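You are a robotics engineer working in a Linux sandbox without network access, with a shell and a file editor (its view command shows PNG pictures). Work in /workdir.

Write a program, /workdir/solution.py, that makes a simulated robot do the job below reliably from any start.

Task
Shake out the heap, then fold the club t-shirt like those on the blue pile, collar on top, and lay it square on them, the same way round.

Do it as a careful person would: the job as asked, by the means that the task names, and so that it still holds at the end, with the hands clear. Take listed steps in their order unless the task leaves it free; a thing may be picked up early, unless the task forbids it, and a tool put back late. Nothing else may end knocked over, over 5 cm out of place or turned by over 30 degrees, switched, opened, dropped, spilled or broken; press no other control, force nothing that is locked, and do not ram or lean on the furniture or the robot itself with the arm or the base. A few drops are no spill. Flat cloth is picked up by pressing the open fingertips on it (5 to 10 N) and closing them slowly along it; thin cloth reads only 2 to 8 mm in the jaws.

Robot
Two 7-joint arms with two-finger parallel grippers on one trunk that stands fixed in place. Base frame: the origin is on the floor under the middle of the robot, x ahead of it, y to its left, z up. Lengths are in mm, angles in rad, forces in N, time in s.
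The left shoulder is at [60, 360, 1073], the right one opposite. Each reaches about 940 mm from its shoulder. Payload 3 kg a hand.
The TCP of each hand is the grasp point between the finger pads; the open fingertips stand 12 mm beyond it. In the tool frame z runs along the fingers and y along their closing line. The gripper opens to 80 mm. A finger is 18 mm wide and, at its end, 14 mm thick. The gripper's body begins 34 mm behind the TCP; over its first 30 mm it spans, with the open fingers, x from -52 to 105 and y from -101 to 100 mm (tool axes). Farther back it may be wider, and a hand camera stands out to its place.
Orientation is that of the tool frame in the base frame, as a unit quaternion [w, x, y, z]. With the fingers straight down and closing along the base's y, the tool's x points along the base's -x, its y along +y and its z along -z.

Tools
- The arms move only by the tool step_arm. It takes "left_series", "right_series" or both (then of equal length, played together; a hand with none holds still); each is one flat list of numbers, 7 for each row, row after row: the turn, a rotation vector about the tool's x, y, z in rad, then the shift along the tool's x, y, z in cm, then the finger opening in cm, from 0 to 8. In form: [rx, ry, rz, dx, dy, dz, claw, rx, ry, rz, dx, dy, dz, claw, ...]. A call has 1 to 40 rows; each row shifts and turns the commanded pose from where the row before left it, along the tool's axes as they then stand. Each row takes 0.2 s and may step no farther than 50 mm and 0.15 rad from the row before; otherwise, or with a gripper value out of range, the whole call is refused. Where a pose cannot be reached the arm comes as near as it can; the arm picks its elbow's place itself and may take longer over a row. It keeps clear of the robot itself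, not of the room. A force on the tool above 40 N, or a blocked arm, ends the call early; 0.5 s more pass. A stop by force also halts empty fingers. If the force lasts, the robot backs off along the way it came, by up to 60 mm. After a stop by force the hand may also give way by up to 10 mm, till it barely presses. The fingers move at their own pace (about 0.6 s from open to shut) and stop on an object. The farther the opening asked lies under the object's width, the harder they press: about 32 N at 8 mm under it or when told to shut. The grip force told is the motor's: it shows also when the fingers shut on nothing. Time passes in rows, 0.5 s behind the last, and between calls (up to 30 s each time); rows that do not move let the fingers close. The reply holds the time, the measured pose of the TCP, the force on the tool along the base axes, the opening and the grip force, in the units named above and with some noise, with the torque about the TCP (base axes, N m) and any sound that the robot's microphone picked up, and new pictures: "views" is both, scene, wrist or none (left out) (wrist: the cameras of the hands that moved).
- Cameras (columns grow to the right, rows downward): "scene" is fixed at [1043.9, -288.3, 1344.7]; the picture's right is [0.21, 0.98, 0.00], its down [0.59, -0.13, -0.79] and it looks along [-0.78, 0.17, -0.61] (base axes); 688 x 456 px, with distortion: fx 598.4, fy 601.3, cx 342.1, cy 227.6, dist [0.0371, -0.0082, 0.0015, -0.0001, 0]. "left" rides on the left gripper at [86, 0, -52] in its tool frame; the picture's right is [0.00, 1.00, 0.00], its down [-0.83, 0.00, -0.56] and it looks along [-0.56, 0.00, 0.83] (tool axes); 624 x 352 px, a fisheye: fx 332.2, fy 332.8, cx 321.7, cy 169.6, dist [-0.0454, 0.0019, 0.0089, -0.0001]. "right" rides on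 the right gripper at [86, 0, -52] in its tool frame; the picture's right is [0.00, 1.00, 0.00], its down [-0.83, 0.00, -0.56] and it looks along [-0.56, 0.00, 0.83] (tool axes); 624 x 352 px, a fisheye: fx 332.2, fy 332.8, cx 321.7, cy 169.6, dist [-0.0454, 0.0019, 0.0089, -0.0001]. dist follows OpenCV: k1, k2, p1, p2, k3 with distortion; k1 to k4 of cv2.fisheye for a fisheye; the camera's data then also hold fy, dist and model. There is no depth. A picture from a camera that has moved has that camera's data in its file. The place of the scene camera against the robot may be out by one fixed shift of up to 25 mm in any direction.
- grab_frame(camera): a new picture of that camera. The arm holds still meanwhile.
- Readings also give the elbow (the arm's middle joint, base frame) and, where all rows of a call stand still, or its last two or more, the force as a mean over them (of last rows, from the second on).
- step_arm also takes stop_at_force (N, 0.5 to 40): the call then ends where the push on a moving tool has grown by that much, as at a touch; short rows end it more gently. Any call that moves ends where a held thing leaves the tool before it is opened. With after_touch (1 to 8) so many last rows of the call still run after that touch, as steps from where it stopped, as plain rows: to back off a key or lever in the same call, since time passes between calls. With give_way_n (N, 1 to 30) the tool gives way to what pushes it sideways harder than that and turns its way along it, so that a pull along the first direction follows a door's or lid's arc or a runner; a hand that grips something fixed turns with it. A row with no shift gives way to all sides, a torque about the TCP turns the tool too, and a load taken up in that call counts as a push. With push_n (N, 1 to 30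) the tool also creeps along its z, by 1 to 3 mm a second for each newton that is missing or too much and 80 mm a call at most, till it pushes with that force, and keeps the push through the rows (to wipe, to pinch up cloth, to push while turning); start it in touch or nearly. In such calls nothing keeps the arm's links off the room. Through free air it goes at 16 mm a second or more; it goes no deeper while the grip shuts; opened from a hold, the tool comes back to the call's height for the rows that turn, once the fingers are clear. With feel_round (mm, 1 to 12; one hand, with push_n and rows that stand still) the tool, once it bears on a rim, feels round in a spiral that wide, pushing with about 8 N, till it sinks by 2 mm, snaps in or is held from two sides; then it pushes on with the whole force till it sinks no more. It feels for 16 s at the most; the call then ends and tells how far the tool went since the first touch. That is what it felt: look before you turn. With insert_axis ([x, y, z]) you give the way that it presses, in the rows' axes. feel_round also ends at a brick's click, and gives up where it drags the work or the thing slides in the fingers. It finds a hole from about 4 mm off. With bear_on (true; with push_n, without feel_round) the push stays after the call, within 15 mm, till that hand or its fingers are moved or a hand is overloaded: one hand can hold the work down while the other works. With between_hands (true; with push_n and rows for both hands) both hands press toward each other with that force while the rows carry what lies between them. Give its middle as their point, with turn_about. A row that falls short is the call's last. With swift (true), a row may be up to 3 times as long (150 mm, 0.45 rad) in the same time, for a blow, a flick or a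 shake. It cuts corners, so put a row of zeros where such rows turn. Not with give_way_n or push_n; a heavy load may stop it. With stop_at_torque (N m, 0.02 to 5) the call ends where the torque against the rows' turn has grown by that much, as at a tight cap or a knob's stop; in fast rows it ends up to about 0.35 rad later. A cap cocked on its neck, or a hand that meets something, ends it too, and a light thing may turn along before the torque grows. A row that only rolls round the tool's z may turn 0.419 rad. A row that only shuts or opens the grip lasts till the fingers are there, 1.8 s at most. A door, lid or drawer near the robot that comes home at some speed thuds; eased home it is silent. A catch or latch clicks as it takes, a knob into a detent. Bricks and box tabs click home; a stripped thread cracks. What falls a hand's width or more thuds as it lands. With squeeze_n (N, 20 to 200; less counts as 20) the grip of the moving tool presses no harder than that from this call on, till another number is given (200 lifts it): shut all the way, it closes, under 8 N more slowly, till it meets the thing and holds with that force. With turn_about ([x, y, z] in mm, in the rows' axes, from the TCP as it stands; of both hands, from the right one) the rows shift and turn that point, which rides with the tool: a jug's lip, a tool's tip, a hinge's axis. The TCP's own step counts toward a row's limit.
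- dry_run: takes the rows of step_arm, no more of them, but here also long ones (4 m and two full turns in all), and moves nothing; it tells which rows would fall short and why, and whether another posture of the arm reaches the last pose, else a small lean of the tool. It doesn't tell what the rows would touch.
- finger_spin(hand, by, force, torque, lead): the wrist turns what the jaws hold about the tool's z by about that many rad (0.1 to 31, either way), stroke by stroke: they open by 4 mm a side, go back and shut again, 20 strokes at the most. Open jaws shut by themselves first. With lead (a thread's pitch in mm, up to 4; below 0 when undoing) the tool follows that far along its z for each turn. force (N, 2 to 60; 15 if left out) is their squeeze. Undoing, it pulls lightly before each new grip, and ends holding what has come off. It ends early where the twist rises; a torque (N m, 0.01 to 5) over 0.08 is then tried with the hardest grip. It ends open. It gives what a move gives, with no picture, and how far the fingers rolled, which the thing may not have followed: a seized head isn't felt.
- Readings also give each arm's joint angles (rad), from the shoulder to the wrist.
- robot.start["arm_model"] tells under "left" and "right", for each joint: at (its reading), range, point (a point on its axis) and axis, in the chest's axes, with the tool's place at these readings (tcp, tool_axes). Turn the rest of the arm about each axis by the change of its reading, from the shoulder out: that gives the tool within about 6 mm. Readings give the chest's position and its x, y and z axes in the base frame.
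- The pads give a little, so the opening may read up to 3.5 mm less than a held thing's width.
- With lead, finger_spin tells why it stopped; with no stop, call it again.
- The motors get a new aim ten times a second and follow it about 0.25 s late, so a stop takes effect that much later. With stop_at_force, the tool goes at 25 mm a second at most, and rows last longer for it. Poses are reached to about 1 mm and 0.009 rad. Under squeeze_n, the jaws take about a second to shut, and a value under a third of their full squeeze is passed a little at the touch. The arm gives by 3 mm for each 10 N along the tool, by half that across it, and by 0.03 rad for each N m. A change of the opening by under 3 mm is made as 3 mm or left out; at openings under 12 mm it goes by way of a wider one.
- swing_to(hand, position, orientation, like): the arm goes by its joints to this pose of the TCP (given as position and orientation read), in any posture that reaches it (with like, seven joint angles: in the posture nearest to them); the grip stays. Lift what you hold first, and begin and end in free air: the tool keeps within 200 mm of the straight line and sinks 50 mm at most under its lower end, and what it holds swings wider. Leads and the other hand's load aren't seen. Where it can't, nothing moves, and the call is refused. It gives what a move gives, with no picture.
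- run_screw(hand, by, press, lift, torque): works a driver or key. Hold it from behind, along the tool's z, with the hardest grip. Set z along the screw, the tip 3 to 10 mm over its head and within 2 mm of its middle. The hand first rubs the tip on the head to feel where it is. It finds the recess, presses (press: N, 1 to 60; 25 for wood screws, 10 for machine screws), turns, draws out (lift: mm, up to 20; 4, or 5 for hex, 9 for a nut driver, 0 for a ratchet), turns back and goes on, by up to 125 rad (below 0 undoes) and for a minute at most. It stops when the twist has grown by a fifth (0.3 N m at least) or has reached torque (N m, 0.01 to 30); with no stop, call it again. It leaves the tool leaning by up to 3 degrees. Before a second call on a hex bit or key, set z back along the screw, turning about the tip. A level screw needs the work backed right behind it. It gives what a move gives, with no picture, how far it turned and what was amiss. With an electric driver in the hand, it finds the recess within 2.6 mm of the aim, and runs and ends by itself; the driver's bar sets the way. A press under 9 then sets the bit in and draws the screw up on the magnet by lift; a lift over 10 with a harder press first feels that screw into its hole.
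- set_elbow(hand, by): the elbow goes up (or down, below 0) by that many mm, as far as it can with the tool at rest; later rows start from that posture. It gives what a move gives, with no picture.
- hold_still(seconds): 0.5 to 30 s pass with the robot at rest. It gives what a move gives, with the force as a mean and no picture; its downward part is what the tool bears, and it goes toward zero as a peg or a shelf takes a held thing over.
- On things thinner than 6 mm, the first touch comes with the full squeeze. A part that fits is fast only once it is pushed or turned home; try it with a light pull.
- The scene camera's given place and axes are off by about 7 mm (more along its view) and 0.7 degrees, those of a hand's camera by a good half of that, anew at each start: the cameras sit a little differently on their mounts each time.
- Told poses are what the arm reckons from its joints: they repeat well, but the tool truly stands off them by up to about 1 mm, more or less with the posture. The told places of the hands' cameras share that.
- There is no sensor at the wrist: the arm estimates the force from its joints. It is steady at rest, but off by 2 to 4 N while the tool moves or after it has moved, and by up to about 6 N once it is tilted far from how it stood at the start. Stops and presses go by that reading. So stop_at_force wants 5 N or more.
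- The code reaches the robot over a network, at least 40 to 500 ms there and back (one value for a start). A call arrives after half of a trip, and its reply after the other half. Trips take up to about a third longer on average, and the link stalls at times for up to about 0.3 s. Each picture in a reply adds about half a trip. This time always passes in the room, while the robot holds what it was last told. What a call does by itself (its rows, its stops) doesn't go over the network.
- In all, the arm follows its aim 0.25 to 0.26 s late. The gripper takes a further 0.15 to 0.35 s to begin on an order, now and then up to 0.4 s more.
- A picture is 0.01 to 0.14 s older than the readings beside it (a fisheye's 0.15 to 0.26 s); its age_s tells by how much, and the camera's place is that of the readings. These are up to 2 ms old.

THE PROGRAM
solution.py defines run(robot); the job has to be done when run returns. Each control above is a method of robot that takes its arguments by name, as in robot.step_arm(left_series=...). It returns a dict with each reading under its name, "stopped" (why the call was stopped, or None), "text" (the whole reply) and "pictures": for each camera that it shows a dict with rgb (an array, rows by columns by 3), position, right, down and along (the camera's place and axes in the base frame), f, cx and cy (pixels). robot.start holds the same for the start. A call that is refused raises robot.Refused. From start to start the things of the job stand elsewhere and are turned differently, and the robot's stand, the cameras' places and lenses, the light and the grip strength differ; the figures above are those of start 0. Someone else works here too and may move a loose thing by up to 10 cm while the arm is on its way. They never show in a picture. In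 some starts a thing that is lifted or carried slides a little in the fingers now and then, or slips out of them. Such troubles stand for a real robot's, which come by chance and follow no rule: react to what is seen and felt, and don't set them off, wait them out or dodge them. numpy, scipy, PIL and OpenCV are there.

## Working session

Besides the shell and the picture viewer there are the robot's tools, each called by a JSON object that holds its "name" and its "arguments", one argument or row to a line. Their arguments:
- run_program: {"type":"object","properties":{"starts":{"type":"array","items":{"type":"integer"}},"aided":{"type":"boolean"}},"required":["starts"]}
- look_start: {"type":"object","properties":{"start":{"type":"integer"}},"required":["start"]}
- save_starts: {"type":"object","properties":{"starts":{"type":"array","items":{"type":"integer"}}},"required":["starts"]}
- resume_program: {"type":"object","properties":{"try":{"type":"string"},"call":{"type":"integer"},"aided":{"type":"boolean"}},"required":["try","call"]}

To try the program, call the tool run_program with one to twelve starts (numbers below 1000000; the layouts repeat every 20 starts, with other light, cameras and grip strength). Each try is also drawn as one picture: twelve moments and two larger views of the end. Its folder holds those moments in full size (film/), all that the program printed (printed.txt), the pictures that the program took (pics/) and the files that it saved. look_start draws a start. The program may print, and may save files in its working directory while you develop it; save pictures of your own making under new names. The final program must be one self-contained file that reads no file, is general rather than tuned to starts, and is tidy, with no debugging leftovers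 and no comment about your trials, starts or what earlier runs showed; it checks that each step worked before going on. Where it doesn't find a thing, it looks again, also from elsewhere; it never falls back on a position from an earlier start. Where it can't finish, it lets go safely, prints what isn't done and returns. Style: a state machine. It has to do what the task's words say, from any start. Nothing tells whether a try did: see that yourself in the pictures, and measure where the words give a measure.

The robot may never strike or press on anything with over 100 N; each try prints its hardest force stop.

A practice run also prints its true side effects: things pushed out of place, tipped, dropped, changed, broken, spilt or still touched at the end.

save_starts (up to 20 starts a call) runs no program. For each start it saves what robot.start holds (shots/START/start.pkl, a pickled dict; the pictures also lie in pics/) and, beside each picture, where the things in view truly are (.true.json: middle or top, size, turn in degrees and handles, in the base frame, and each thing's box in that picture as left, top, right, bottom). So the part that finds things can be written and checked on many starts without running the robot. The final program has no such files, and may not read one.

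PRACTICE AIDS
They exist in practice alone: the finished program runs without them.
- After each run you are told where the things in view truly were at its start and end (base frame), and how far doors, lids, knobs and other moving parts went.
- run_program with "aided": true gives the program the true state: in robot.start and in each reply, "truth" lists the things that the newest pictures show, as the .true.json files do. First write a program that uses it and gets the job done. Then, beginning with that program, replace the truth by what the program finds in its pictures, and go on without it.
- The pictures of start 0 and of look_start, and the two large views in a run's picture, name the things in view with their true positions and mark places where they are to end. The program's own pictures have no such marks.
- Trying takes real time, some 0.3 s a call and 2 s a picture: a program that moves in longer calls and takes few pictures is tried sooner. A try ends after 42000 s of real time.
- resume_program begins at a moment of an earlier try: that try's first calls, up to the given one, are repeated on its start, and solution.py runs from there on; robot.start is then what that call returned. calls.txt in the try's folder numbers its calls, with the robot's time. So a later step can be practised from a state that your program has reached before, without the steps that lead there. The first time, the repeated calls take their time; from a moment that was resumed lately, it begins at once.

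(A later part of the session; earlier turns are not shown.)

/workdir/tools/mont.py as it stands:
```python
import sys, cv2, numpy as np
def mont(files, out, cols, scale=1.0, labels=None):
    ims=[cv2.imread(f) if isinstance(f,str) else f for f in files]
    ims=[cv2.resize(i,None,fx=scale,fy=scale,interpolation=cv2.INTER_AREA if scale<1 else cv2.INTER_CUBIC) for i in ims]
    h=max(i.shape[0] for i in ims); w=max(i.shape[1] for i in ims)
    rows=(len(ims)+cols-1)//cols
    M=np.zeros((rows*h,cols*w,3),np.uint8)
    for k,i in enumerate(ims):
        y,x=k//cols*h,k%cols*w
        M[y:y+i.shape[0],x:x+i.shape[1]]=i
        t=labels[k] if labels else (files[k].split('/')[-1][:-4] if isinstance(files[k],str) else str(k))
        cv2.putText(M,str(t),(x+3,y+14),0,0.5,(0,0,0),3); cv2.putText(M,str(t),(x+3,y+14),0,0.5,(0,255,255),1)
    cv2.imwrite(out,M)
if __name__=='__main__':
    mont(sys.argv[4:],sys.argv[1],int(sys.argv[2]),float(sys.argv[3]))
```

```bash
cd /workdir; cat sim/cloth.py; cat lab/lab.py; cat lab/e2.py
```

```text
import numpy as np, cv2
from scipy.spatial import Delaunay
from jit import Arena
ORG=np.array([600.,0,740])
# half pattern (x across, y from the hem up), mm
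PAT=dict(hem=(180,0),pit=(180,282),cuff=(209,250),tip=(268,350),sh=(152,422),neck=(54,465),fd=55,bd=18)
def pattern(h,P=PAT):
    def line(a,b,first=False):
        a,b=np.array(a,float),np.array(b,float); n=max(1,round(np.linalg.norm(b-a)/h)); return [a+(b-a)*k/n for k in range(0 if first else 1,n+1)]
    side=line(P['hem'],P['pit'],True)+line(P['pit'],P['cuff']); cuff=line(P['cuff'],P['tip'])[:-1]; top=line(P['tip'],P['sh'],True)+line(P['sh'],P['neck'])
    m=lambda L:[p*[-1,1] for p in L[::-1]]
    UV=[];PAN=[];TRI=[];TP=[];seam={}
    for pan,depth in((1,P['fd']),(-1,P['bd'])):
        t=np.linspace(0,np.pi,400); c=np.c_[P['neck'][0]*np.cos(t),P['neck'][1]-depth*np.sin(t)]; s=np.r_[0,np.cumsum(np.linalg.norm(np.diff(c,axis=0),axis=1))]
        n=round(s[-1]/h); neck=[c[np.searchsorted(s,s[-1]*k/n)] for k in range(1,n)]
        hem=line((-P['hem'][0],0),P['hem'])[:-1]
        parts=[(side,1),(cuff,0),(top,1),(neck,0),(m(top),1),(m(cuff),0),(m(side),1),(hem,0)]
        B=np.array([p for L,_ in parts for p in L]); S=[f for L,f in parts for _ in L]; poly=B.astype(np.float32)
        G=np.array([((i+.5*(j%2))*h,j*h*.866) for j in range(60) for i in range(-40,41)])
        G=G[[cv2.pointPolygonTest(poly,(float(a),float(b)),True)>.55*h for a,b in G]]
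        Q=np.r_[B,G]
        for it in range(12):
            T=Delaunay(Q).simplices; T=T[[cv2.pointPolygonTest(poly,tuple(map(float,Q[t].mean(0))),True)>.1*h for t in T]]
            if it<11:
                acc=np.zeros_like(Q); cnt=np.zeros(len(Q))
                for a,b in((0,1),(1,2),(2,0),(1,0),(2,1),(0,2)): np.add.at(acc,T[:,a],Q[T[:,b]]); np.add.at(cnt,T[:,a],1)
                Q[len(B):]=(acc/np.maximum(cnt,1)[:,None])[len(B):]
        ids=[]
        for k,p in enumerate(Q):
            key=tuple(np.round(p,2)) if k<len(B) and S[k] else None
            if key in seam: ids.append(seam[key]); continue
            if key: seam[key]=len(UV)
            ids.append(len(UV)); UV.append(p); PAN.append(0 if key else pan)
        T=np.array(ids)[T]; TRI+=list(T if pan>0 else T[:,::-1]); TP+=[pan]*len(T)
    UV,PAN,TRI,TP=map(np.array,(UV,PAN,TRI,TP)); keep=(PAN[TRI]!=0).any(1)|(TP>0)
    return UV,PAN,TRI[keep],TP[keep]
def integrate():
    for i in range(NV):
        p=X[i]; XP[i]=p
        if W[i]>0.0: X[i]=p+(V[i]*DAMP+F[i]*DT)*DT
        else: X[i]=p+KV[i]
def bend():
    for i in range(NV): F[i]=vec(0.0,0.0,-9810.0)
    for h in range(NH):
        k=h*4; i1=H[k]; i2=H[k+1]; i3=H[k+2]; i4=H[k+3]
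        x3=X[i3]; x4=X[i4]; e=x4-x3; a3=X[i1]-x3; a4=a3-e; b3=X[i2]-x3; b4=b3-e
        n1=cross(a3,a4); n2=cross(b4,b3); q1=1.0/max(sq(n1),NMIN); q2=1.0/max(sq(n2),NMIN); l=sqrt(sq(e)+1.0); s=sqrt(q1*q2)
        th=sqrt(max(2.0-2.0*dot(n1,n2)/sqrt((sq(n1)+0.01)*(sq(n2)+0.01)),0.0))
        sn=dot(cross(n1,n2),e)*s/l
        if th<0.3: th=sn
        elif sn<0.0: th=-th
        n1=n1*q1; n2=n2*q2; u1=n1*l; u2=n2*l; u3=(dot(a4,e)*n1+dot(b4,e)*n2)/l; u4=-(u1+u2+u3)
        rate=dot(u1,V[i1])+dot(u2,V[i2])+dot(u3,V[i3])+dot(u4,V[i4])
        f=HK[h]*th-BDAMP*rate/(sq(u1)+sq(u2)+sq(u3)+sq(u4)+0.001)
        F[i1]+=f*u1; F[i2]+=f*u2; F[i3]+=f*u3; F[i4]+=f*u4
        if AIR>0.0:
            n1=n1/sqrt(sq(n1)+1e-12); f=dot(n1,V[i1]); F[i1]-=n1*f*abs(f)*AIR; f=dot(n1,V[i2]); F[i2]-=n1*f*abs(f)*AIR
def stretch():
    for k in range(NE):
        i=E[k+k]; j=E[k+k+1]; a=X[i]; b=X[j]; d=b-a; l=sqrt(sq(d)+1e-6); c=l-EL[k]; wi=W[i]; wj=W[j]
        c=max(c,0.0)+min(c,0.0)*COMP+dot(d,d-XP[j]+XP[i])/l*EDAMP
        d=d*(c/(l*(wi+wj+1e-6))); X[i]=a+d*wi; X[j]=b-d*wj
def prims(mode):
    if mode==0:
        for t in range(NT): k=t*3; C[t]=(X[T[k]]+X[T[k+1]]+X[T[k+2]])*0.33333
    else:
        for t in range(NE): C[t]=(X[E[t+t]]+X[E[t+t+1]])*0.5
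def broad(mode,n):
    lo=X[0]; hi=lo
    for i in range(NV): lo=min(lo,X[i]); hi=max(hi,X[i])
    r=RT
    if mode==1: r=RE
    inv=1.0/r; lo=lo-r*1.01; p=(hi-lo)*inv; nx=floor(x(p))+2; ny=floor(y(p))+2; nc=nx*ny*(floor(z(p))+2); r=r*r
    if nc>990000 or nc<1: return -1
    for c in range(nc+2): CS[c]=0
    for t in range(n):
        p=(C[t]-lo)*inv; c=(floor(z(p))*ny+floor(y(p)))*nx+floor(x(p)); CI[t]=c; CS[c+2]+=1
    for c in range(nc): CS[c+2]+=CS[c+1]
    for t in range(n):
        c=CI[t]; k=CS[c+1]; CS[c+1]=k+1; SI[k]=t; SP[k]=C[t]
    m=0; cnt=NV
    if mode==1: cnt=n
    for i in range(cnt):
        q=X[i]; first=0; a=i
        if mode==1: q=SP[i]; first=i+1; a=SI[i]
        p=(q-lo)*inv; c0=(floor(z(p))*ny+floor(y(p)))*nx+floor(x(p))
        for dz in range(-1,2):
            for dy in range(-1,2):
                c=c0+(dz*ny+dy)*nx
                for k in range(max(CS[c-1],first),CS[c+2]):
                    if sq(SP[k]-q)<r: PL[m]=a*16384+SI[k]; m+=1
        if m>1900000: break
    return m
def narrow(mode,wide,n,m):
    """wide=1: PL -> candidates; wide=0: candidates -> contacts (appended from m)"""
    tt=TGEO; stamp=IP[0]
    if wide==1: tt=TBROAD
    for k in range(n):
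        if wide==1: key=PL[k]
        else: key=CL[k+mode*400000]
        a=key>>14; b=key&16383
        if mode==0:
            i0=a; b=b*3; i1=T[b]; i2=T[b+1]; i3=T[b+2]
            if i0==i1 or i0==i2 or i0==i3: continue
            o=X[i1]; e1=X[i2]-o; e2=X[i3]-o; d=X[i0]-o
        else:
            i0=E[a+a]; i1=E[a+a+1]; i2=E[b+b]; i3=E[b+b+1]
            if i0==i2 or i0==i3 or i1==i2 or i1==i3: continue
            o=X[i0]; e1=o-X[i1]; d=X[i2]; e2=X[i3]-d; d=o-d
        nn=cross(e1,e2); q=sq(nn)
        if q<PARAL: continue
        g=nn/q; s=dot(cross(d,e2),g); t=dot(cross(e1,d),g)
        if mode==0: out=max(max(-s,-t),s+t-1.0)
        else: out=max(abs(s-0.5),abs(t-0.5))-0.5
        if out>0.6: continue
        if mode==0: w0=1.0; w1=s+t-1.0; w2=-s; w3=-t
        else: w0=1.0-s; w1=s; w2=t-1.0; w3=-t
        nn=nn/sqrt(q); dist=dot(nn,d); rv=(V[i0]*w0+V[i1]*w1+V[i2]*w2+V[i3]*w3)*tt
        if wide==1:
            if out<0.2+sqrt(sq(rv))*INVH and abs(dist)<THICK+2.0+abs(dot(rv,nn))*1.2 and m<399000: CL[m+mode*400000]=key; m+=1
        elif out<0.06 and abs(dist)<THICK+0.8+abs(dot(rv,nn))*1.2 and m<99000:
            sg=1
            if dist<0.0: sg=0
            if mode==1 and a>b: key=b*16384+a
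            key=key*2+mode; hs=(((key*40503)>>7)+key*7&524287)*2
            if HT[hs]==key and HT[hs+1]>>1>=stamp-2 and abs(dist)<THICK: sg=HT[hs+1]&1
            HT[hs]=key; HT[hs+1]=stamp*2+sg
            if sg==0: nn=-nn
            q=w0*w0*W[i0]+w1*w1*W[i1]+w2*w2*W[i2]+w3*w3*W[i3]
            if q>0.1:
                b=m*4; KI[b]=i0; KI[b+1]=i1; KI[b+2]=i2; KI[b+3]=i3; KW[m]=vec(w0,w1,w2,w3); KN[m]=nn; KQ[m]=1.0/q; m+=1
    return m
def contacts(n):
    for m in range(n):
        b=m*4; i0=KI[b]; i1=KI[b+1]; i2=KI[b+2]; i3=KI[b+3]; ww=KW[m]; w0=x(ww); w1=y(ww); w2=z(ww); w3=w(ww); nn=KN[m]
        p0=X[i0]; p1=X[i1]; p2=X[i2]; p3=X[i3]; d=(p1-p0)*w1+(p2-p0)*w2+(p3-p0)*w3; c=THICK-dot(d,nn)
        if c>0.0:
            d=(p0-XP[i0])*w0+(p1-XP[i1])*w1+(p2-XP[i2])*w2+(p3-XP[i3])*w3; vn=dot(d,nn); d=d-nn*vn
            c=min(c,max(-vn,0.0)+min(c*0.15,0.1))
            d=(nn*c-d*min(1.0,MUC*c/sqrt(sq(d)+1e-12)))*KQ[m]
            X[i0]=p0+d*w0*W[i0]; X[i1]=p1+d*w1*W[i1]; X[i2]=p2+d*w2*W[i2]; X[i3]=p3+d*w3*W[i3]
def boxes(n):
    for b in range(n):
        k=b*8; c=BX[k]+BX[k+5]; BX[k]=c; ax=BX[k+1]; ay=BX[k+2]; az=BX[k+3]; hf=BX[k+4]; mv=BX[k+5]; mu=x(BX[k+6]); rr=sq(hf)
        for i in range(NV):
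            p=X[i]; d=p-c
            if sq(d)>rr: continue
            l=vec(dot(d,ax),dot(d,ay),dot(d,az)); q=hf-abs(l)
            if z(q)<=0.0 or x(q)<=0.0 or y(q)<=0.0 or W[i]==0.0: continue
            pen=z(q); nn=az; s=z(l)
            if x(q)<pen: pen=x(q); nn=ax; s=x(l)
            if y(q)<pen: pen=y(q); nn=ay; s=y(l)
            if s<0.0: nn=-nn
            d=p-XP[i]-mv; vn=dot(d,nn); d=d-nn*vn; pen=min(pen,max(-vn,0.0)+0.1)
            X[i]=p+nn*pen-d*min(1.0,mu*pen/sqrt(sq(d)+1e-12))
def finish():
    for i in range(NV): V[i]=max(min((X[i]-XP[i])*IDT,4000.0),-4000.0)
def raster(n,wd,ht):
    for t in range(n):
        k=t*3; a=RP[RT3[k]]; b=RP[RT3[k+1]]; c=RP[RT3[k+2]]; lo=min(min(a,b),c); hi=max(max(a,b),c)
        if z(lo)<5.0 or x(lo)<-3000.0: continue
        e1=b-a; e2=c-a; det=x(e1)*y(e2)-y(e1)*x(e2)
        if abs(det)<1e-5: continue
        det=1.0/det
        for j in range(max(floor(y(lo))+1,0),min(floor(y(hi))+1,ht)):
            for i in range(max(floor(x(lo))+1,0),min(floor(x(hi))+1,wd)):
                dx=i-x(a); dy=j-y(a); s=(dx*y(e2)-dy*x(e2))*det; u=(x(e1)*dy-y(e1)*dx)*det
                if s>=0.0 and u>=0.0 and s+u<=1.0:
                    d=z(a+e1*s+e2*u); k=j*wd+i
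                    if d<z(ZB[k]): ZB[k]=vec(s,u,d,flt(t))
class Cloth:
    def __init__(s,h=17.,c=16.,seam=0.3,thick=2.2,mu=0.5,dt=1e-3,damp=1.0,air=0.0,comp=0.15,pat=PAT,ee=True):
        s.UV,s.PAN,s.T,s.TP=UV,PAN,T,TP=pattern(h,pat); s.pat=pat; s.dt=dt; s.ee=ee; s.thick=thick; nv=len(UV); A=s.A=Arena(); ed={}
        for t,p in zip(T,TP):
            for k in range(3): ed.setdefault((min(t[k],t[k-1]),max(t[k],t[k-1])),[]).append((t[k-1],t[k],t[k-2],p))
        E=np.array(list(ed)); E=E[np.random.default_rng(0).permutation(len(E))]; s.E=E; H=[];HK=[]
        area=lambda a,b,c:abs((UV[b]-UV[a])[0]*(UV[c]-UV[a])[1]-(UV[b]-UV[a])[1]*(UV[c]-UV[a])[0])/2
        av=sum(area(*t) for t in T)/nv
        for L in ed.values():
            if len(L)==2:
                (a,b,w1,p1),(_,_,w2,p2)=L; H.append((w1,w2,a,b)); HK.append(9810*c**3/av*np.sum((UV[a]-UV[b])**2)/(area(a,b,w1)+area(a,b,w2))*(1 if p1==p2 else seam))
        o=np.random.default_rng(0).permutation(len(H)); H=np.array(H)[o]; HK=np.array(HK)[o]
        for n in 'X XP V F KV'.split(): A.new(n,'v',nv)
        A.new('W','f',np.ones(nv)); A.new('H','i',H); A.new('HK','f',HK); A.new('E','i',E); s.EL=np.linalg.norm(UV[E[:,0]]-UV[E[:,1]],axis=1); A.new('EL','f',s.EL); A.new('T','i',T)
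        for n,k,m in [('C','v',16384),('SP','v',16384),('CI','i',16384),('SI','i',16384),('CS','i',1000000),('PL','i',2000000),('CL','i',800000),('HT','i',1048576),('IP','i',8),('KI','i',400000),('KW','v',100000),('KN','v',100000),('KQ','f',100000),('BX','v',256),('RP','v',60000),('RT3','i',300000),('ZB','v',1400000)]: A.new(n,k,m)
        A.K.update(NV=nv,NH=len(H),NE=len(E),NT=len(T),DT=dt,IDT=1/dt,DAMP=1-damp*dt,NMIN=(h*h*.4)**2,BDAMP=40.0,AIR=float(air),COMP=comp,EDAMP=0.05,RT=h*.62+4,RE=h*1.1,TGEO=4*dt,TBROAD=12*dt,PARAL=(h*h*.12)**2,INVH=1/h,THICK=thick,MUC=mu)
        for f in(integrate,bend,stretch,prims,broad,narrow,contacts,boxes,finish,raster): setattr(s,f.__name__,A.compile(f))
        s.nb=0; s.key={k+sg:int(np.argmin(np.linalg.norm(UV-np.array(pat[k])*[m,1],axis=1))) for k in('hem','pit','cuff','tip','sh','neck') for sg,m in(('+',1),('-',-1))}
    @property
    def X(s): return s.A.X[:,:3]+ORG
    def set(s,X): s.A.X[:,:3]=X-ORG; s.A.V[:]=0; s.A.HT[:]=0
    def flat(s,centre,heading,face_up,z=742.5):
        """heading: direction hem -> collar, degrees"""
        a=np.radians(heading); u=np.array([np.cos(a),np.sin(a),0]); r=np.array([u[1],-u[0],0]); f=1 if face_up else -1
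        s.set(np.r_[centre[:2],z]+np.outer(s.UV[:,0]*f,r)+np.outer(s.UV[:,1]-s.pat['neck'][1]/2,u)+np.outer(s.PAN*f*1.2,[0,0,1]))
    def set_boxes(s,B):
        """(centre at the block's start, axes (columns), half, shift in the block, mu)"""
        s.nb=len(B)
        for b,(c,R,hf,mv,mu) in enumerate(B):
            k=s.A.BX[8*b:8*b+8]; k[0,:3]=c-ORG; k[1:4,:3]=R.T; k[4,:3]=hf; k[5,:3]=np.asarray(mv)/12; k[6,0]=mu
    def block(s):
        """twelve steps"""
        s.prims(0); m=s.broad(0,len(s.T)); assert m>=0,'cloth blew up'; nt=s.narrow(0,1,m,0); ne=0
        if s.ee: s.prims(1); ne=s.narrow(1,1,s.broad(1,len(s.E)),0)
        for g in range(3):
            s.A.IP[0]+=1; n=s.narrow(1,0,ne,s.narrow(0,0,nt,0))
            for k in range(4):
                s.bend()
                s.integrate(); s.stretch(); s.stretch(); s.contacts(n); s.boxes(s.nb); s.finish()
        s.stat=(nt,ne,n)
TABLE=(np.array([815.,105,690]),np.eye(3),np.array([386.,626,51.1]),np.zeros(3),0.5)
FLOOR=(np.array([600.,0,-100]),np.eye(3),np.array([1500.,1500,101]),np.zeros(3),0.5)
def quick(c,view,size=400,scale=.5,centre=None):
    X=c.X; m=X.mean(0) if centre is None else centre; R={'top':[[0,-1,0],[-1,0,0],[0,0,-1]],'x':[[0,-1,0],[0,0,-1],[1,0,0]],'y':[[-1,0,0],[0,0,-1],[0,-1,0]]}[view]
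    P=(X-m)@np.array(R,float).T; A=c.A; A.RP[:len(P),:3]=P*[scale,scale,1]+[size/2,size/2,3000]; A.RT3[:c.T.size]=c.T.ravel(); Z=A.ZB[:size*size]; Z[:]=[0,0,1e9,-1]; c.raster(len(c.T),size,size)
    t=Z[:,3].astype(int); n=np.cross(P[c.T[:,1]]-P[c.T[:,0]],P[c.T[:,2]]-P[c.T[:,0]]); n/=np.linalg.norm(n,axis=1)[:,None]+1e-9
    col=np.where((c.TP>0)[:,None],[230,150,70],[150,190,90]); col=np.where((n[:,2]>0)[:,None],col*[.4,.4,2.5],col); sh=.35+.65*abs(n@[.3,.3,.9])
    return np.where((t>=0)[:,None],np.clip(col*sh[:,None],0,255)[t],235).astype(np.uint8).reshape(size,size,3)
if __name__=='__main__':
    import time,sys; sys.path.insert(0,'../tools'); from mont import mont
    ims=[]
    for cb in (12.,20.):
        c=Cloth(c=cb); print(len(c.UV),len(c.E),len(c.T)); c.flat(np.array([700,0]),0,True); c.set_boxes([TABLE]); A=c.A
        for i in range(20): c.block()
        ims.append(quick(c,'top')); g=np.linalg.norm(c.UV-[45,440],axis=1)<14; A.W[g]=0; t=time.time()
        for i in range(350):
            A.KV[g,:3]=[0,0,.3*(i<180)]; c.block()
        print('lift',(time.time()-t)/4.2,c.stat,'hang',np.ptp(c.X[:,2]),abs(A.V).max()); ims+=[quick(c,'x'),quick(c,'y')]; t=time.time()
        for i in range(250):
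            A.KV[g,:3]=[0,0,-.2]; c.block()
        A.W[:]=1
        for i in range(100): c.block()
        print('heap',(time.time()-t)/4.2,c.stat,c.X[:,2].max()-740,abs(A.V).max()); ims+=[quick(c,'top'),quick(c,'x')]
    mont(ims,'../view/a.png',5)
import sys,time; sys.path[:0]=['/workdir/sim','/workdir/tools','/workdir']
import fake; from fake import Fake, quick, pickle, np, cv2
from mont import mont
import importlib.util
def load(path):
    sp=importlib.util.spec_from_file_location('sol',path); m=importlib.util.module_from_spec(sp); sp.loader.exec_module(m); return m
class Lab:
    def __init__(s,m,c=16.,h=17.,start=0,seed=0,board=(610,525,0),**kw):
        s.r=Fake(start,seed,None,h=h,c=c,seam=.6,comp=.12,**kw); s.c=s.r.c; s.m=m; s.ims=[]; s.names=[]
        if board: s.r.board[:]=[board[0],board[1],np.radians(board[2])]
    def flat(s,centre,heading,up):
        s.c.flat(np.array(centre,float),heading,up); s.c.set_boxes([fake.TABLE])
        for i in range(30): s.c.block()
        return s.go()
    def go(s):
        s.r.begin(); s.job=s.m.Job(s.r); s.a=s.job.arms; return s.job,s.a
    def P(s,u,v):
        w=np.exp(-np.sum((s.c.UV-[v,u])**2,1)/200); A=np.c_[np.ones(len(w)),s.c.UV-[v,u]]
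        return np.linalg.lstsq(A*w[:,None],s.c.X*w[:,None],rcond=None)[0][0]
    def shot(s,name,view='top',centre=None,scale=.55):
        im=quick(s.c,view,360,scale,None if centre is None else np.array(centre,float)); s.ims.append(im); s.names.append(f'{name} t{s.r.t:.0f}')
    def box(s,pose,size=(244,215),scale=.55):
        p=s.m.to_table(np.array(pose,float),s.m.rectangle(size))-pose[:2]; cv2.polylines(s.ims[-1],[np.int32(180-p[:,::-1]*scale)],True,(0,0,255),1)
    def save(s,f,cols=6): mont(s.ims,f,cols,1,s.names)
    def autosave(s,f,cols=7):
        import atexit; atexit.register(lambda:(s.shot('end'),s.save(f,cols)))
def join(files,out='/workdir/view/a.png',k=.7):
    I=[cv2.imread(f) for f in files]; w=max(i.shape[1] for i in I); cv2.imwrite(out,np.concatenate([np.pad(i,((0,0),(0,w-i.shape[1]),(0,0))) for i in I])); cv2.imwrite(out,cv2.resize(cv2.imread(out),None,fx=k,fy=k,interpolation=cv2.INTER_AREA))
from lab import *
m=load('/workdir/core.py'); globals().update({k:v for k,v in vars(m).items() if not k.startswith('_')})
cb=float(sys.argv[1]); L=Lab(m,cb); job,a=L.flat((620,-60),-90,True)   # collar right, face up
L.autosave(f'/workdir/view/e2_{cb:.0f}.png',8)
def pinch(spots,opening=40):
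    tools={h:lean(h,at(p,752),y) for h,(p,y) in spots.items()}
    for h in spots: a.gap[h]=opening
    for rise,rows in((70,1),(12,1),(0,2)): a.move({h:at(p,TABLE-12*tools[h][2,2]+9*abs(tools[h][2,0])+rise) for h,(p,y) in spots.items()},{h:y for h,(p,y) in spots.items()},tools,rows=rows)
    a.grip(spots,opening/2,0.); a.move({h:a.pos(h)+(0,0,20) for h in spots},tools=tools); job.carry(spots); print([a.reply[h+'_finger_gap'] for h in spots])
sg=1 if L.P(100,100)[0]>L.P(100,-100)[0] else -1
C=(620,-60,740)
a.move({h:(600,200*SIDE[h],950) for h in HANDS}); a.play()
G=dict(left=V(15,165),right=V(*eval(sys.argv[2])))
pinch({'left':(L.P(15,165*sg),45),'right':(L.P(G['right'][0],G['right'][1]*sg),0)})
ys=dict(left=125,right=125-(G['right'][0]-15)); flap=dict(left=165-HEM_FOLD,right=G['right'][1]-FOLD); d=flap['right']-flap['left']
a.move({h:(700,ys[h],1220+d*(h=='right')) for h in HANDS}); job.carry(HANDS); job.shake(HANDS); L.shot('hang','x'); L.shot('hang','y')
a.move({h:(870,ys[h],1200+d*(h=='right')) for h in HANDS},step=35)
a.move({h:(520-d*(h=='right'),ys[h],840) for h in HANDS},step=38)
a.move({h:(NEAR_FOLD_X-flap[h]+8,ys[h],770) for h in HANDS},step=30); a.play(); L.shot('laid',centre=C)
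job.fold_over({h:V(NEAR_FOLD_X+flap[h]-8,ys[h]) for h in HANDS}); a.play(); L.shot('near',centre=C)
pinch({'left':(L.P(15,-165*sg),45),'right':(L.P(G['right'][0],-G['right'][1]*sg),0)})
mid=L.P(300,0)[0]
job.fold_over({h:V(mid+(HEM_FOLD if h=='left' else FOLD)-flap[h]+8,a.pos(h)[1]) for h in HANDS}); a.play(); L.shot('far',centre=C)
np.save(f'/workdir/lab/strip{cb:.0f}.npy',L.c.X)
y=L.P(425,0)[1]
pinch({'left':(V(mid-90,y),90),'right':(V(mid+90,y),-90)})
a.move({h:a.pos(h)+(0,100,150) for h in HANDS},step=30)
job.swing_pair(V(620,0,1260),-90,180); a.wait('left',5); job.carry(HANDS); L.shot('strip hang','x'); L.shot('strip hang','y')
```

```bash
cd /workdir; cat runs/exp006.py; ls runs/006_start18 runs/006_start18/*; cat runs/006_start18/printed.txt | head -120
```

```text
import time
import cv2
import numpy as np
from scipy.spatial.transform import Rotation

HANDS = ('left', 'right')
SIDE = {'left': 1, 'right': -1}
OTHER = {'left': 'right', 'right': 'left'}
SHOULDER = {h: np.array([60., 360. * SIDE[h], 1073.]) for h in HANDS}
DOWN = np.diag([-1., 1., -1.])
TABLE = 740.
GX, GY = np.meshgrid(np.arange(300, 1100, 2.), np.arange(-540, 740, 2.), indexing='ij')


def V(*a): return np.array(a, float)
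def unit(v): return np.asarray(v, float) / (np.linalg.norm(v) + 1e-9)
def turn(axis, deg): return Rotation.from_rotvec(np.asarray(axis, float) * np.radians(deg)).as_matrix()
def Rz(deg): return turn([0, 0, 1], deg)
def rotvec(R): return Rotation.from_matrix(R).as_rotvec()
def heading(v): return np.degrees(np.arctan2(v[1], v[0]))
def at(p, z): return V(p[0], p[1], z)
def ori(yaw=0, pitch=0): return Rz(yaw) @ turn([0, -1, 0], pitch) @ DOWN


def reach(h, p, R):
    d = p - 207 * R[:, 2] - SHOULDER[h]
    a = d @ R[:, 2]
    return np.hypot(a, np.linalg.norm(d - a * R[:, 2]) - 88)


def lean(h, p, yaw, limit=680):
    axis = np.cross(unit((p - SHOULDER[h]) * [1, 1, 0]), [0, 0, 1])
    R0 = ori(yaw)
    for deg in range(0, 111, 2):
        R = turn(axis, deg) @ R0
        if reach(h, p, R) < limit:
            break
    return R


def project(cam, P):
    d = P - np.asarray(cam['position'])
    x, y, z = (d @ np.asarray(cam[k]) for k in ('right', 'down', 'along'))
    r, k = np.hypot(x, y) + 1e-9, cam['dist']
    t = np.arctan2(r, z)
    s = t * (1 + t**2 * (k[0] + t**2 * (k[1] + t**2 * (k[2] + t**2 * k[3])))) / r
    return (np.where(t < 1.25, cam['f'] * x * s + cam['cx'], -1e4).astype(np.float32),
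            np.where(t < 1.25, cam['fy'] * y * s + cam['cy'], -1e4).astype(np.float32))


def plan_view(cam, z):
    u, v = project(cam, np.stack([GX, GY, np.full_like(GX, z)], -1))
    rgb = cv2.remap(cv2.GaussianBlur(cam['rgb'], (0, 0), .7), u, v, cv2.INTER_LINEAR).astype(np.float32)
    du = np.abs(u - cam['cx'])
    seen = (u > 1) & (u < 622) & (v > 1) & (v < 350) & ~((v > 232) & (du > 85) & (du < 150 + (v - 232) * .9))
    return rgb, seen


def silhouette(cams, z=TABLE + 4):
    votes, views = 0, 0
    for cam in cams:
        rgb, seen = plan_view(cam, z)
        r, g, b = np.moveaxis(rgb, -1, 0)
        votes, views = votes + (seen & ((b - r) / (b + r + 12) > .1)), views + seen
    m = ((votes == views) & (views > 0) & (GX > 380) & (GY < 345) & (GY > -520)).astype(np.uint8)
    m = cv2.morphologyEx(m, cv2.MORPH_OPEN, np.ones((3, 3)))
    c = max(cv2.findContours(m, cv2.RETR_EXTERNAL, cv2.CHAIN_APPROX_NONE)[0], key=cv2.contourArea)
    m = cv2.drawContours(np.zeros_like(m), [c], 0, 1, -1) > 0
    return np.c_[GX[m], GY[m]]


def tip(P, d, near=None):
    if near is not None:
        r = np.linalg.norm(P - near[:2], axis=1)
        P = P[r < r.min() + 70]
    s = P @ unit(d[:2])
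    t = P[s > s.max() - 3].mean(0)
    return t, unit(P[np.linalg.norm(P - t, axis=1) < 45].mean(0) - t)


class Arms:
    def __init__(self, robot):
        self.robot, self.last = robot, robot.start
        self.cmd = {h: self.measured(h) for h in HANDS}
        self.yaw = {h: 0. for h in HANDS}
        self.gap = {h: 80. for h in HANDS}
        self.rows = {h: [] for h in HANDS}
        self.t0 = time.time()

    def measured(self, h):
        w, x, y, z = self.last[h + '_orientation']
        return V(*self.last[h + '_position']), Rotation.from_quat([x, y, z, w]).as_matrix()

    def pos(self, h): return self.cmd[h][0].copy()

    def to(self, h, p=None, yaw=None, gap=None, R=None, rows=1, step=49):
        p0, R0 = self.cmd[h]
        p = p0 if p is None else V(*p)
        y0, g0 = self.yaw[h], self.gap[h]
        yaw, gap = y0 if yaw is None else yaw, g0 if gap is None else gap
        base = lambda u: lean(h, p0 + u * (p - p0), y0 + u * (yaw - y0))
        off0, off1 = rotvec(R0 @ base(0).T), np.zeros(3) if R is None else rotvec(R @ base(1).T)
        pose = lambda u: Rotation.from_rotvec(off0 + u * (off1 - off0)).as_matrix() @ base(u)
        us = np.linspace(0, 1, 7)
        Rs = Rotation.from_matrix([pose(u) for u in us])
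        cost = np.maximum(np.linalg.norm(p - p0) / 6 / step, (Rs[:-1].inv() * Rs[1:]).magnitude() / (step / 50 * .147))
        total = np.r_[0, np.cumsum(cost + 1e-9)]
        n = max(rows, int(np.ceil(total[-1] - 1e-6)))
        for k in range(1, n + 1):
            u = np.interp(total[-1] * k / n, total, us)
            i = min(int(u * 6), 5)
            Rk = Rs[i] * Rotation.from_rotvec((Rs[i].inv() * Rs[i + 1]).as_rotvec() * (u * 6 - i))
            self.row(h, p0 + u * (p - p0), Rk.as_matrix(), g0 + (gap - g0) * k / n)
        self.yaw[h] = yaw

    def row(self, h, p, R, gap):
        p0, R0 = self.cmd[h]
        self.rows[h].append([*rotvec(R0.T @ R), *(R0.T @ (p - p0) / 10), gap / 10])
        self.cmd[h], self.gap[h] = (p, R), gap

    def wait(self, h, n):
        for k in range(n):
            self.row(h, *self.cmd[h], self.gap[h])

    def level(self):
        n = max(len(r) for r in self.rows.values())
        for h in HANDS:
            self.wait(h, n - len(self.rows[h]))

    def together(self, goals, yaw=None, gap=None, step=49):
        """Moves several hands so that they start and arrive together."""
        self.level()
        saved = dict(self.cmd), dict(self.yaw), dict(self.gap)
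        n0 = n = len(self.rows['left'])
        for again in range(2):
            self.cmd, self.yaw, self.gap = (dict(s) for s in saved)
            for h, p in goals.items():
                del self.rows[h][n0:]
                self.to(h, p, yaw and yaw[h], gap, rows=max(1, n - n0), step=step)
            n = max(len(r) for r in self.rows.values())

    def go(self, tag, views=None, **options):
        moved = [h for h in HANDS if self.rows[h]]
        self.level()
        rows, self.rows = self.rows, {h: [] for h in HANDS}
        n = len(rows['left'])
        for i in range(0, n, 40):
            series = {h + '_series': [float(x) for r in rows[h][i:i + 40] for x in r] for h in moved}
            if views and i + 40 >= n:
                series['views'] = views
            self.last = self.robot.step_arm(**series, **options)
            if self.last['stopped']:
                break
        out = []
        for h in moved:
            p, R = self.measured(h)
            e, a = p - self.cmd[h][0], np.linalg.norm(rotvec(R.T @ self.cmd[h][1]))
            out.append(f"{h[0]}{np.round(p).astype(int).tolist()} e{np.linalg.norm(e):.0f}/{a:.2f} F{np.round(self.last[h + '_contact_force']).astype(int).tolist()} g{self.last[h + '_finger_gap']}".replace(', ', ','))
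            if self.last['stopped'] or np.linalg.norm(e) > 8 or a > .06:
                self.cmd[h] = p, R
        print(f"{tag} n{n} t{self.last['t']} r{time.time() - self.t0:.0f}", *out, (self.last['stopped'] or '')[8:80])
        if views:
            for t in thing(self.last, 'club t-shirt'):
                print('   own', np.array(t['own_corners'], int).tolist(), np.array(t['neck'], int).tolist(), t.get('lies_open'))
        return not self.last['stopped']


def thing(L, n): return [t for t in L['truth'] if t['name'] == n]


class Stop(Exception): pass


class Job:
    def __init__(self, robot):
        self.robot, self.arms = robot, Arms(robot)

    def look(self, tag):
        a = self.arms
        for h in HANDS:
            R = ori(0, -26)
            a.to(h, V(570, 165 * SIDE[h], 1270) - R @ V(86, 0, -52), 0, 80, R)
        a.go(tag, views='wrist')
        self.own = np.array(thing(a.last, 'club t-shirt')[0]['own_corners'])
        return silhouette([a.last['pictures'][h] for h in HANDS])

    def pinch(self, tips, inset=20, gap=44):
        a, spots = self.arms, {}
        for h, (t, axis) in tips.items():
            p = at(t + inset * axis, TABLE + 12)
            if reach(h, p, DOWN) < 680:
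                middle = heading(p - SHOULDER[h]) - 25
                yaw = (heading(axis) - middle + 90) % 180 - 90 + middle
            else:
                yaw = heading(p - SHOULDER[h])
            R = lean(h, p, yaw)
            p[2] = TABLE - 12 * R[2, 2] + 9 * abs(R[2, 0])
            spots[h] = p, R
            a.to(h, p + [0, 0, 60], yaw, gap)
            a.to(h, p + [0, 0, 12], R=R)
        a.level()
        for h, (p, R) in spots.items():
            a.to(h, p + [0, 0, .5], R=R, rows=2)
        a.go('press', views='wrist')
        for h, (p, R) in spots.items():
            a.to(h, p + [0, 0, 0], gap=0, R=R, rows=4)
            a.to(h, p + [0, 0, .5], R=R, rows=3)
            a.to(h, p + [0, 0, 30], R=R, rows=2)
        a.go('shut', views='wrist')
        missed = [h for h in tips if a.last[h + '_finger_gap'] < 1]
        if missed:
            for h in missed:
                p, R = spots[h]
                a.to(h, p + [0, 0, 31], gap=60, R=R, rows=3)
                a.to(h, at(p[:2] + 12 * tips[h][1], p[2] + 1), R=R, rows=2)
            a.go('again')
            for h in missed:
                a.to(h, gap=0, R=spots[h][1], rows=10)
            a.go('pushn', push_n=8)
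            for h in missed:
                a.cmd[h] = a.measured(h)
                a.to(h, a.pos(h) + [0, 0, 30], R=spots[h][1])
            a.go('shut', views='wrist')
            if any(a.last[h + '_finger_gap'] < 1 for h in missed):
                raise Stop

    def shake(self, hands, d=V(75, 0, -25)):
        a = self.arms
        for h in hands:
            p, R = a.cmd[h]
            for k in (-1, -1.3, -.3, .6, 0, -1, -1.3, -.6, 0):
                a.row(h, p + d * [k, k, abs(k)], R, 0)
        a.go('shake', swift=True)

    def release(self, hands):
        a = self.arms
        a.level()
        for h in hands:
            a.to(h, a.pos(h) + [0, 0, 1], gap=50)
            a.to(h, a.pos(h) + [0, 0, 3], rows=3)
            a.to(h, a.pos(h) + [0, 0, 90])

    def stretch(self, z, x=600):
        a = self.arms
        w = np.linalg.norm(a.pos('left') - a.pos('right')) / 2 - 15
        a.together({h: a.pos(h) + [0, 0, 120] for h in HANDS})
        a.together({h: V(x, w * SIDE[h], z) for h in HANDS}, {h: a.yaw[h] for h in HANDS})
        a.go('lift')
        a.together({h: V(x, 340 * SIDE[h], z) for h in HANDS}, step=20)
        a.go('taut', stop_at_force=5, views='both')
        return (a.pos('left')[1] - a.pos('right')[1]) / 2 - 8

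    def run(self):
        a = self.arms
        B = thing(self.robot.start, 'shirt board')[0]
        c, ang = at(B['centre'], 0), B['yaw'] + 90
        def finger(back, z=757): a.to('left', c + Rz(ang) @ V(0, -139 - back, z), ang - 90, R=ori(ang - 90, -28))
        finger(25, 900), finger(25)
        while c[1] < 520:
            ang += np.clip(-ang, -4.5, 4.5)
            c = c + Rz(ang) @ V(0, 30, 0)
            finger(5)
        finger(25), finger(25, 950)
        a.go('pushed')
        S = thing(self.robot.start, 'club t-shirt')[0]
        a.to('left', (560, 330, 1150), 0, R=ori(0, -26))
        a.to('right', at(S['centre'], S['top_z'] + 50), gap=50)
        a.go('over', views='wrist')
        print(thing(a.last, 'shirt board'))
        a.to('right', at(S['centre'], S['top_z'] - 35))
        a.to('right', at(S['centre'], S['top_z'] - 37), gap=0, rows=4)
        a.to('right', at(S['centre'], S['top_z'] - 36), rows=3)
        a.to('right', (640, 60, 1250))
        a.to('left', (470, 450, 1100))
        a.go('lifted')
        self.shake(['right'])
        a.to('right', (620, 130, 1130))
        a.to('right', (600, -280, 800), step=40)
        a.to('right', (600, -330, 780), step=30)
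        self.release(['right'])
        P = self.look('laid1')
        a.to('left', (470, 450, 1100))
        self.pinch({'right': tip(P, V(0, 1))})
        a.to('right', a.pos('right') + [0, 0, 150])
        a.to('right', (620, 100, 1400), 45)
        a.go('lifted')
        self.shake(['right'])
        a.to('right', (600, 290, 1300), step=35)
        a.to('right', (600, -250, 820), 0, step=42)
        a.to('right', (600, -330, 778), step=35)
        self.release(['right'])
        P = self.look('laid2')
        self.pinch({h: tip(P, V(0, SIDE[h])) for h in HANDS})
        for stage in range(3):
            w = self.stretch(1200 if stage == 0 else 1300)
            own = np.array(thing(a.last, 'club t-shirt')[0]['own_corners']) if thing(a.last, 'club t-shirt') else self.own
            held = {h: int(np.argmin(np.linalg.norm(own - a.pos(h), axis=1))) for h in HANDS}
            print('held', held, 'w', 2 * w)
            if w < 130:
                return
            if max(held.values()) < 2:
                break
            hem = [h for h in HANDS if held[h] < 2]
            z = a.pos('left')[2]
            a.together({h: V(700, w * SIDE[h], z) for h in HANDS})
            a.go('out')
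            self.shake(HANDS)
            a.together({h: V(880, w * SIDE[h], 1110) for h in HANDS}, step=35)
            a.together({h: V(520, w * SIDE[h], 800) for h in HANDS}, step=40)
            a.together({h: V(480, (w - 18) * SIDE[h], 772) for h in HANDS}, step=30)
            ends = {h: a.pos(h) for h in HANDS}
            self.release(HANDS)
            P = self.look(f'laid{stage + 3}')
            mid = P.mean(0)
            T = sorted([tip(P, unit(o[:2] - mid), o) for o in self.own[:2]], key=lambda t: -t[0][1])
            exposed = all(min(np.linalg.norm(t[0] - o[:2]) for t in T) < 25 for o in self.own[:2]) and np.linalg.norm(T[0][0] - T[1][0]) > 230
            if hem and not exposed:
                h = OTHER[hem[0]]
                self.pinch({h: tip(P, V(-.5, SIDE[h]), ends[h]), hem[0]: tip(P, V(1, -.4 * SIDE[h]))})
            elif np.linalg.norm(T[0][0] - T[1][0]) > 230:
                self.pinch(dict(zip(HANDS, T)))
            else:
                return
        else:
            return
        a.together({h: V(560, w * SIDE[h], 1330) for h in HANDS}, {h: 0 for h in HANDS})
        a.go('out')
        self.shake(HANDS)
        a.together({h: V(370, w * SIDE[h], 1280) for h in HANDS})
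        low = S['centre'][1] < -210
        a.together({h: V(400, w * SIDE[h], 950 if low else 1120) for h in HANDS})
        a.go('edge', views='scene')
        a.together({h: V(600, w * SIDE[h], 880 if low else 990) for h in HANDS}, step=35)
        a.together({h: V(840, w * SIDE[h], 778) for h in HANDS}, step=35)
        a.together({h: V(865, (w - 8) * SIDE[h], 768) for h in HANDS})
        a.go('dragged', views='scene')
        self.release(HANDS)
        self.look('flat')


def run(robot):
    try:
        Job(robot).run()
    except Stop:
        print('stop')
runs/006_start18/calls.txt
runs/006_start18/film.png
runs/006_start18/printed.txt
runs/006_start18/solution.py

runs/006_start18:
calls.txt
film
film.png
pics
printed.txt
solution.py

runs/006_start18/film:
00_0s.png
01_21s.png
02_32s.png
03_46s.png
04_58s.png
05_78s.png
06_84s.png
07_98s.png
08_107s.png
09_119s.png
10_122s.png
11_132s.png

runs/006_start18/pics:
000_left.json
000_left.png
000_right.json
000_right.png
000_scene.json
000_scene.png
003_left.json
003_left.png
003_right.json
003_right.png
007_left.json
007_left.png
007_right.json
007_right.png
009_left.json
009_left.png
009_right.json
009_right.png
010_right.json
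010_right.png
017_left.json
017_left.png
017_right.json
017_right.png
018_left.json
018_left.png
018_right.json
018_right.png
020_left.json
020_left.png
020_right.json
020_right.png
023_left.json
023_left.png
023_right.json
023_right.png
023_scene.json
023_scene.png
027_left.json
027_left.png
027_right.json
027_right.png
029_left.json
029_left.png
029_right.json
029_right.png
030_left.json
030_left.png
030_right.json
030_right.png
033_left.json
033_left.png
033_right.json
033_right.png
033_scene.json
033_scene.png
037_scene.json
037_scene.png
038_scene.json
038_scene.png
039_left.json
039_left.png
039_right.json
039_right.png
pushed n29 t6.7 r18 l[638,361,950] e1/0.00 F[-1,0,-2] g79.9 
over n12 t10.0 r29 l[561,330,1150] e1/0.00 F[2,0,-3] g79.9 r[621,-220,918] e0/0.00 F[-1,0,1] g49.9 
   own [[702, -225, 742], [626, -243, 741], [604, -122, 741], [682, -293, 743]] [530, -167, 741] 0.17
[]
lifted n20 t21.5 r242 l[471,450,1100] e1/0.00 F[0,2,-1] g79.9 r[640,60,1250] e0/0.00 F[2,-1,-1] g3.6 
shake n9 t24.6 r295 r[640,60,1250] e0/0.00 F[-1,-1,-1] g3.6 
laid1 n33 t32.3 r436 l[625,165,1186] e0/0.00 F[0,1,-3] g79.9 r[625,-166,1185] e1/0.01 F[1,-5,-1] g79.7 
   own [[641, -97, 752], [591, -130, 772], [536, -69, 744], [691, -99, 744]] [540, -125, 742] 0.22
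press n13 t36.3 r468 l[470,450,1101] e1/0.00 F[0,1,-4] g79.9 r[547,-93,755] e4/0.00 F[0,-1,6] g43.7 
   own [[640, -97, 752], [591, -129, 768], [537, -67, 743], [691, -99, 744]] [540, -126, 741] 0.22
shut n9 t40.4 r586 r[547,-93,781] e2/0.01 F[-1,-1,0] g4.8 
   own [[637, -97, 750], [589, -130, 783], [534, -65, 773], [691, -99, 745]] [551, -121, 752] 0.2
lifted n20 t45.7 r720 r[621,99,1400] e1/0.01 F[1,-1,-2] g4.3 
shake n9 t48.6 r784 r[620,100,1400] e0/0.00 F[-1,-1,0] g4.3 
laid2 n44 t59.3 r985 l[624,165,1186] e1/0.01 F[0,-1,-2] g79.9 r[626,-166,1185] e2/0.00 F[0,1,0] g79.9 
   own [[662, 134, 751], [680, -71, 742], [572, -345, 755], [588, -118, 746]] [609, -310, 751] 0.37
press n14 t63.6 r1026 l[661,95,755] e2/0.00 F[-2,0,4] g44.2 r[610,-341,753] e1/0.00 F[0,-2,0] g44.4 
   own [[660, 133, 751], [680, -71, 742], [586, -349, 741], [588, -118, 746]] [609, -310, 749] 0.38
shut n9 t77.5 r1357 l[660,95,782] e0/0.00 F[0,1,-2] g4.1 r[610,-340,781] e1/0.00 F[-1,0,-2] g6.7 
   own [[671, 130, 775], [680, -71, 742], [600, -356, 769], [588, -118, 746]] [615, -315, 774] 0.34
lift n10 t80.8 r1452 l[600,204,1200] e1/0.00 F[-1,0,-3] g4.1 r[602,-205,1200] e2/0.00 F[0,-2,-1] g6.7 
taut n7 t83.6 r1538 l[600,243,1200] e97/0.00 F[0,-1,-3] g4.1 r[601,-243,1201] e97/0.00 F[0,0,0] g6.7 in row 3 (right hand): the force on the tool changed by as much as was a
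   own [[610, 279, 1193], [599, 41, 992], [591, -258, 1188], [595, -65, 1043]] [605, -217, 1193] 0.18
held {'left': 0, 'right': 2} w 469.6
out n3 t85.9 r1603 l[701,234,1200] e1/0.00 F[2,0,-3] g4.1 r[700,-234,1199] e1/0.00 F[-1,1,0] g6.7 
shake n9 t89.1 r1695 l[700,234,1200] e1/0.00 F[0,-2,-2] g4.1 r[700,-235,1200] e0/0.00 F[1,-1,-2] g6.7 
laid3 n38 t97.7 r1872 l[625,165,1187] e2/0.00 F[-2,0,-3] g77.5 r[625,-165,1185] e1/0.00 F[-2,-2,-1] g79.4 
   own [[470, 258, 752], [701, 52, 742], [464, -250, 741], [641, -60, 741]] [490, -193, 751] 0.38
press n13 t101.7 r1902 l[478,231,754] e2/0.01 F[1,0,0] g43.4 r[687,41,755] e3/0.00 F[0,-1,6] g43.4 
   own [[472, 259, 752], [700, 48, 742], [464, -250, 741], [641, -60, 741]] [490, -193, 751] 0.38
shut n9 t106.9 r2019 l[478,231,783] e1/0.00 F[1,2,-1] g3.8 r[686,41,782] e1/0.00 F[-1,0,-1] g3.6 
   own [[463, 256, 782], [700, 43, 773], [474, -251, 741], [643, -53, 741]] [500, -192, 750] 0.34
lift n12 t110.7 r2098 l[600,126,1301] e1/0.00 F[1,0,-2] g3.8 r[600,-127,1299] e1/0.00 F[0,-1,-1] g3.6 
taut n11 t112.8 r2136 l[600,146,1301] e194/0.00 F[1,-1,-2] g3.8 r[600,-146,1299] e194/0.00 F[0,1,0] g3.6 in row 2 (left hand): the force on the tool changed by as much as was as
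   own [[585, 171, 1300], [614, -144, 1290], [649, -145, 911], [601, 174, 961]] [576, 20, 860] 0.12
held {'left': 0, 'right': 1} w 276.7
out n9 t116.1 r2192 l[560,138,1330] e1/0.01 F[1,-2,-1] g4.1 r[560,-138,1330] e0/0.00 F[2,3,0] g3.6 
shake n9 t118.9 r2255 l[559,139,1331] e2/0.01 F[-2,-1,-1] g3.8 r[559,-138,1330] e1/0.01 F[1,2,-1] g3.6 
edge n12 t122.2 r2330 l[400,138,951] e1/0.01 F[-1,-2,-3] g3.8 r[398,-138,952] e2/0.00 F[-2,0,0] g3.6 
   own [[370, 133, 952], [413, -137, 943], [422, -135, 559], [480, 148, 622]] [370, 40, 516] 0.14
dragged n18 t127.1 r2439 l[866,129,770] e2/0.00 F[-1,-1,-3] g3.8 r[863,-131,768] e2/0.00 F[-1,-1,-1] g3.6 
   own [[840, 122, 756], [880, -130, 767], [495, -156, 742], [580, 208, 745]] [474, 77, 742] 0.73
flat n16 t131.8 r2499 l[625,166,1187] e2/0.01 F[-2,1,-2] g79.9 r[624,-166,1186] e1/0.01 F[-2,-1,1] g79.9 
   own [[869, 160, 746], [891, -136, 748], [495, -156, 742], [580, 208, 744]] [474, 77, 742] 0.75
```

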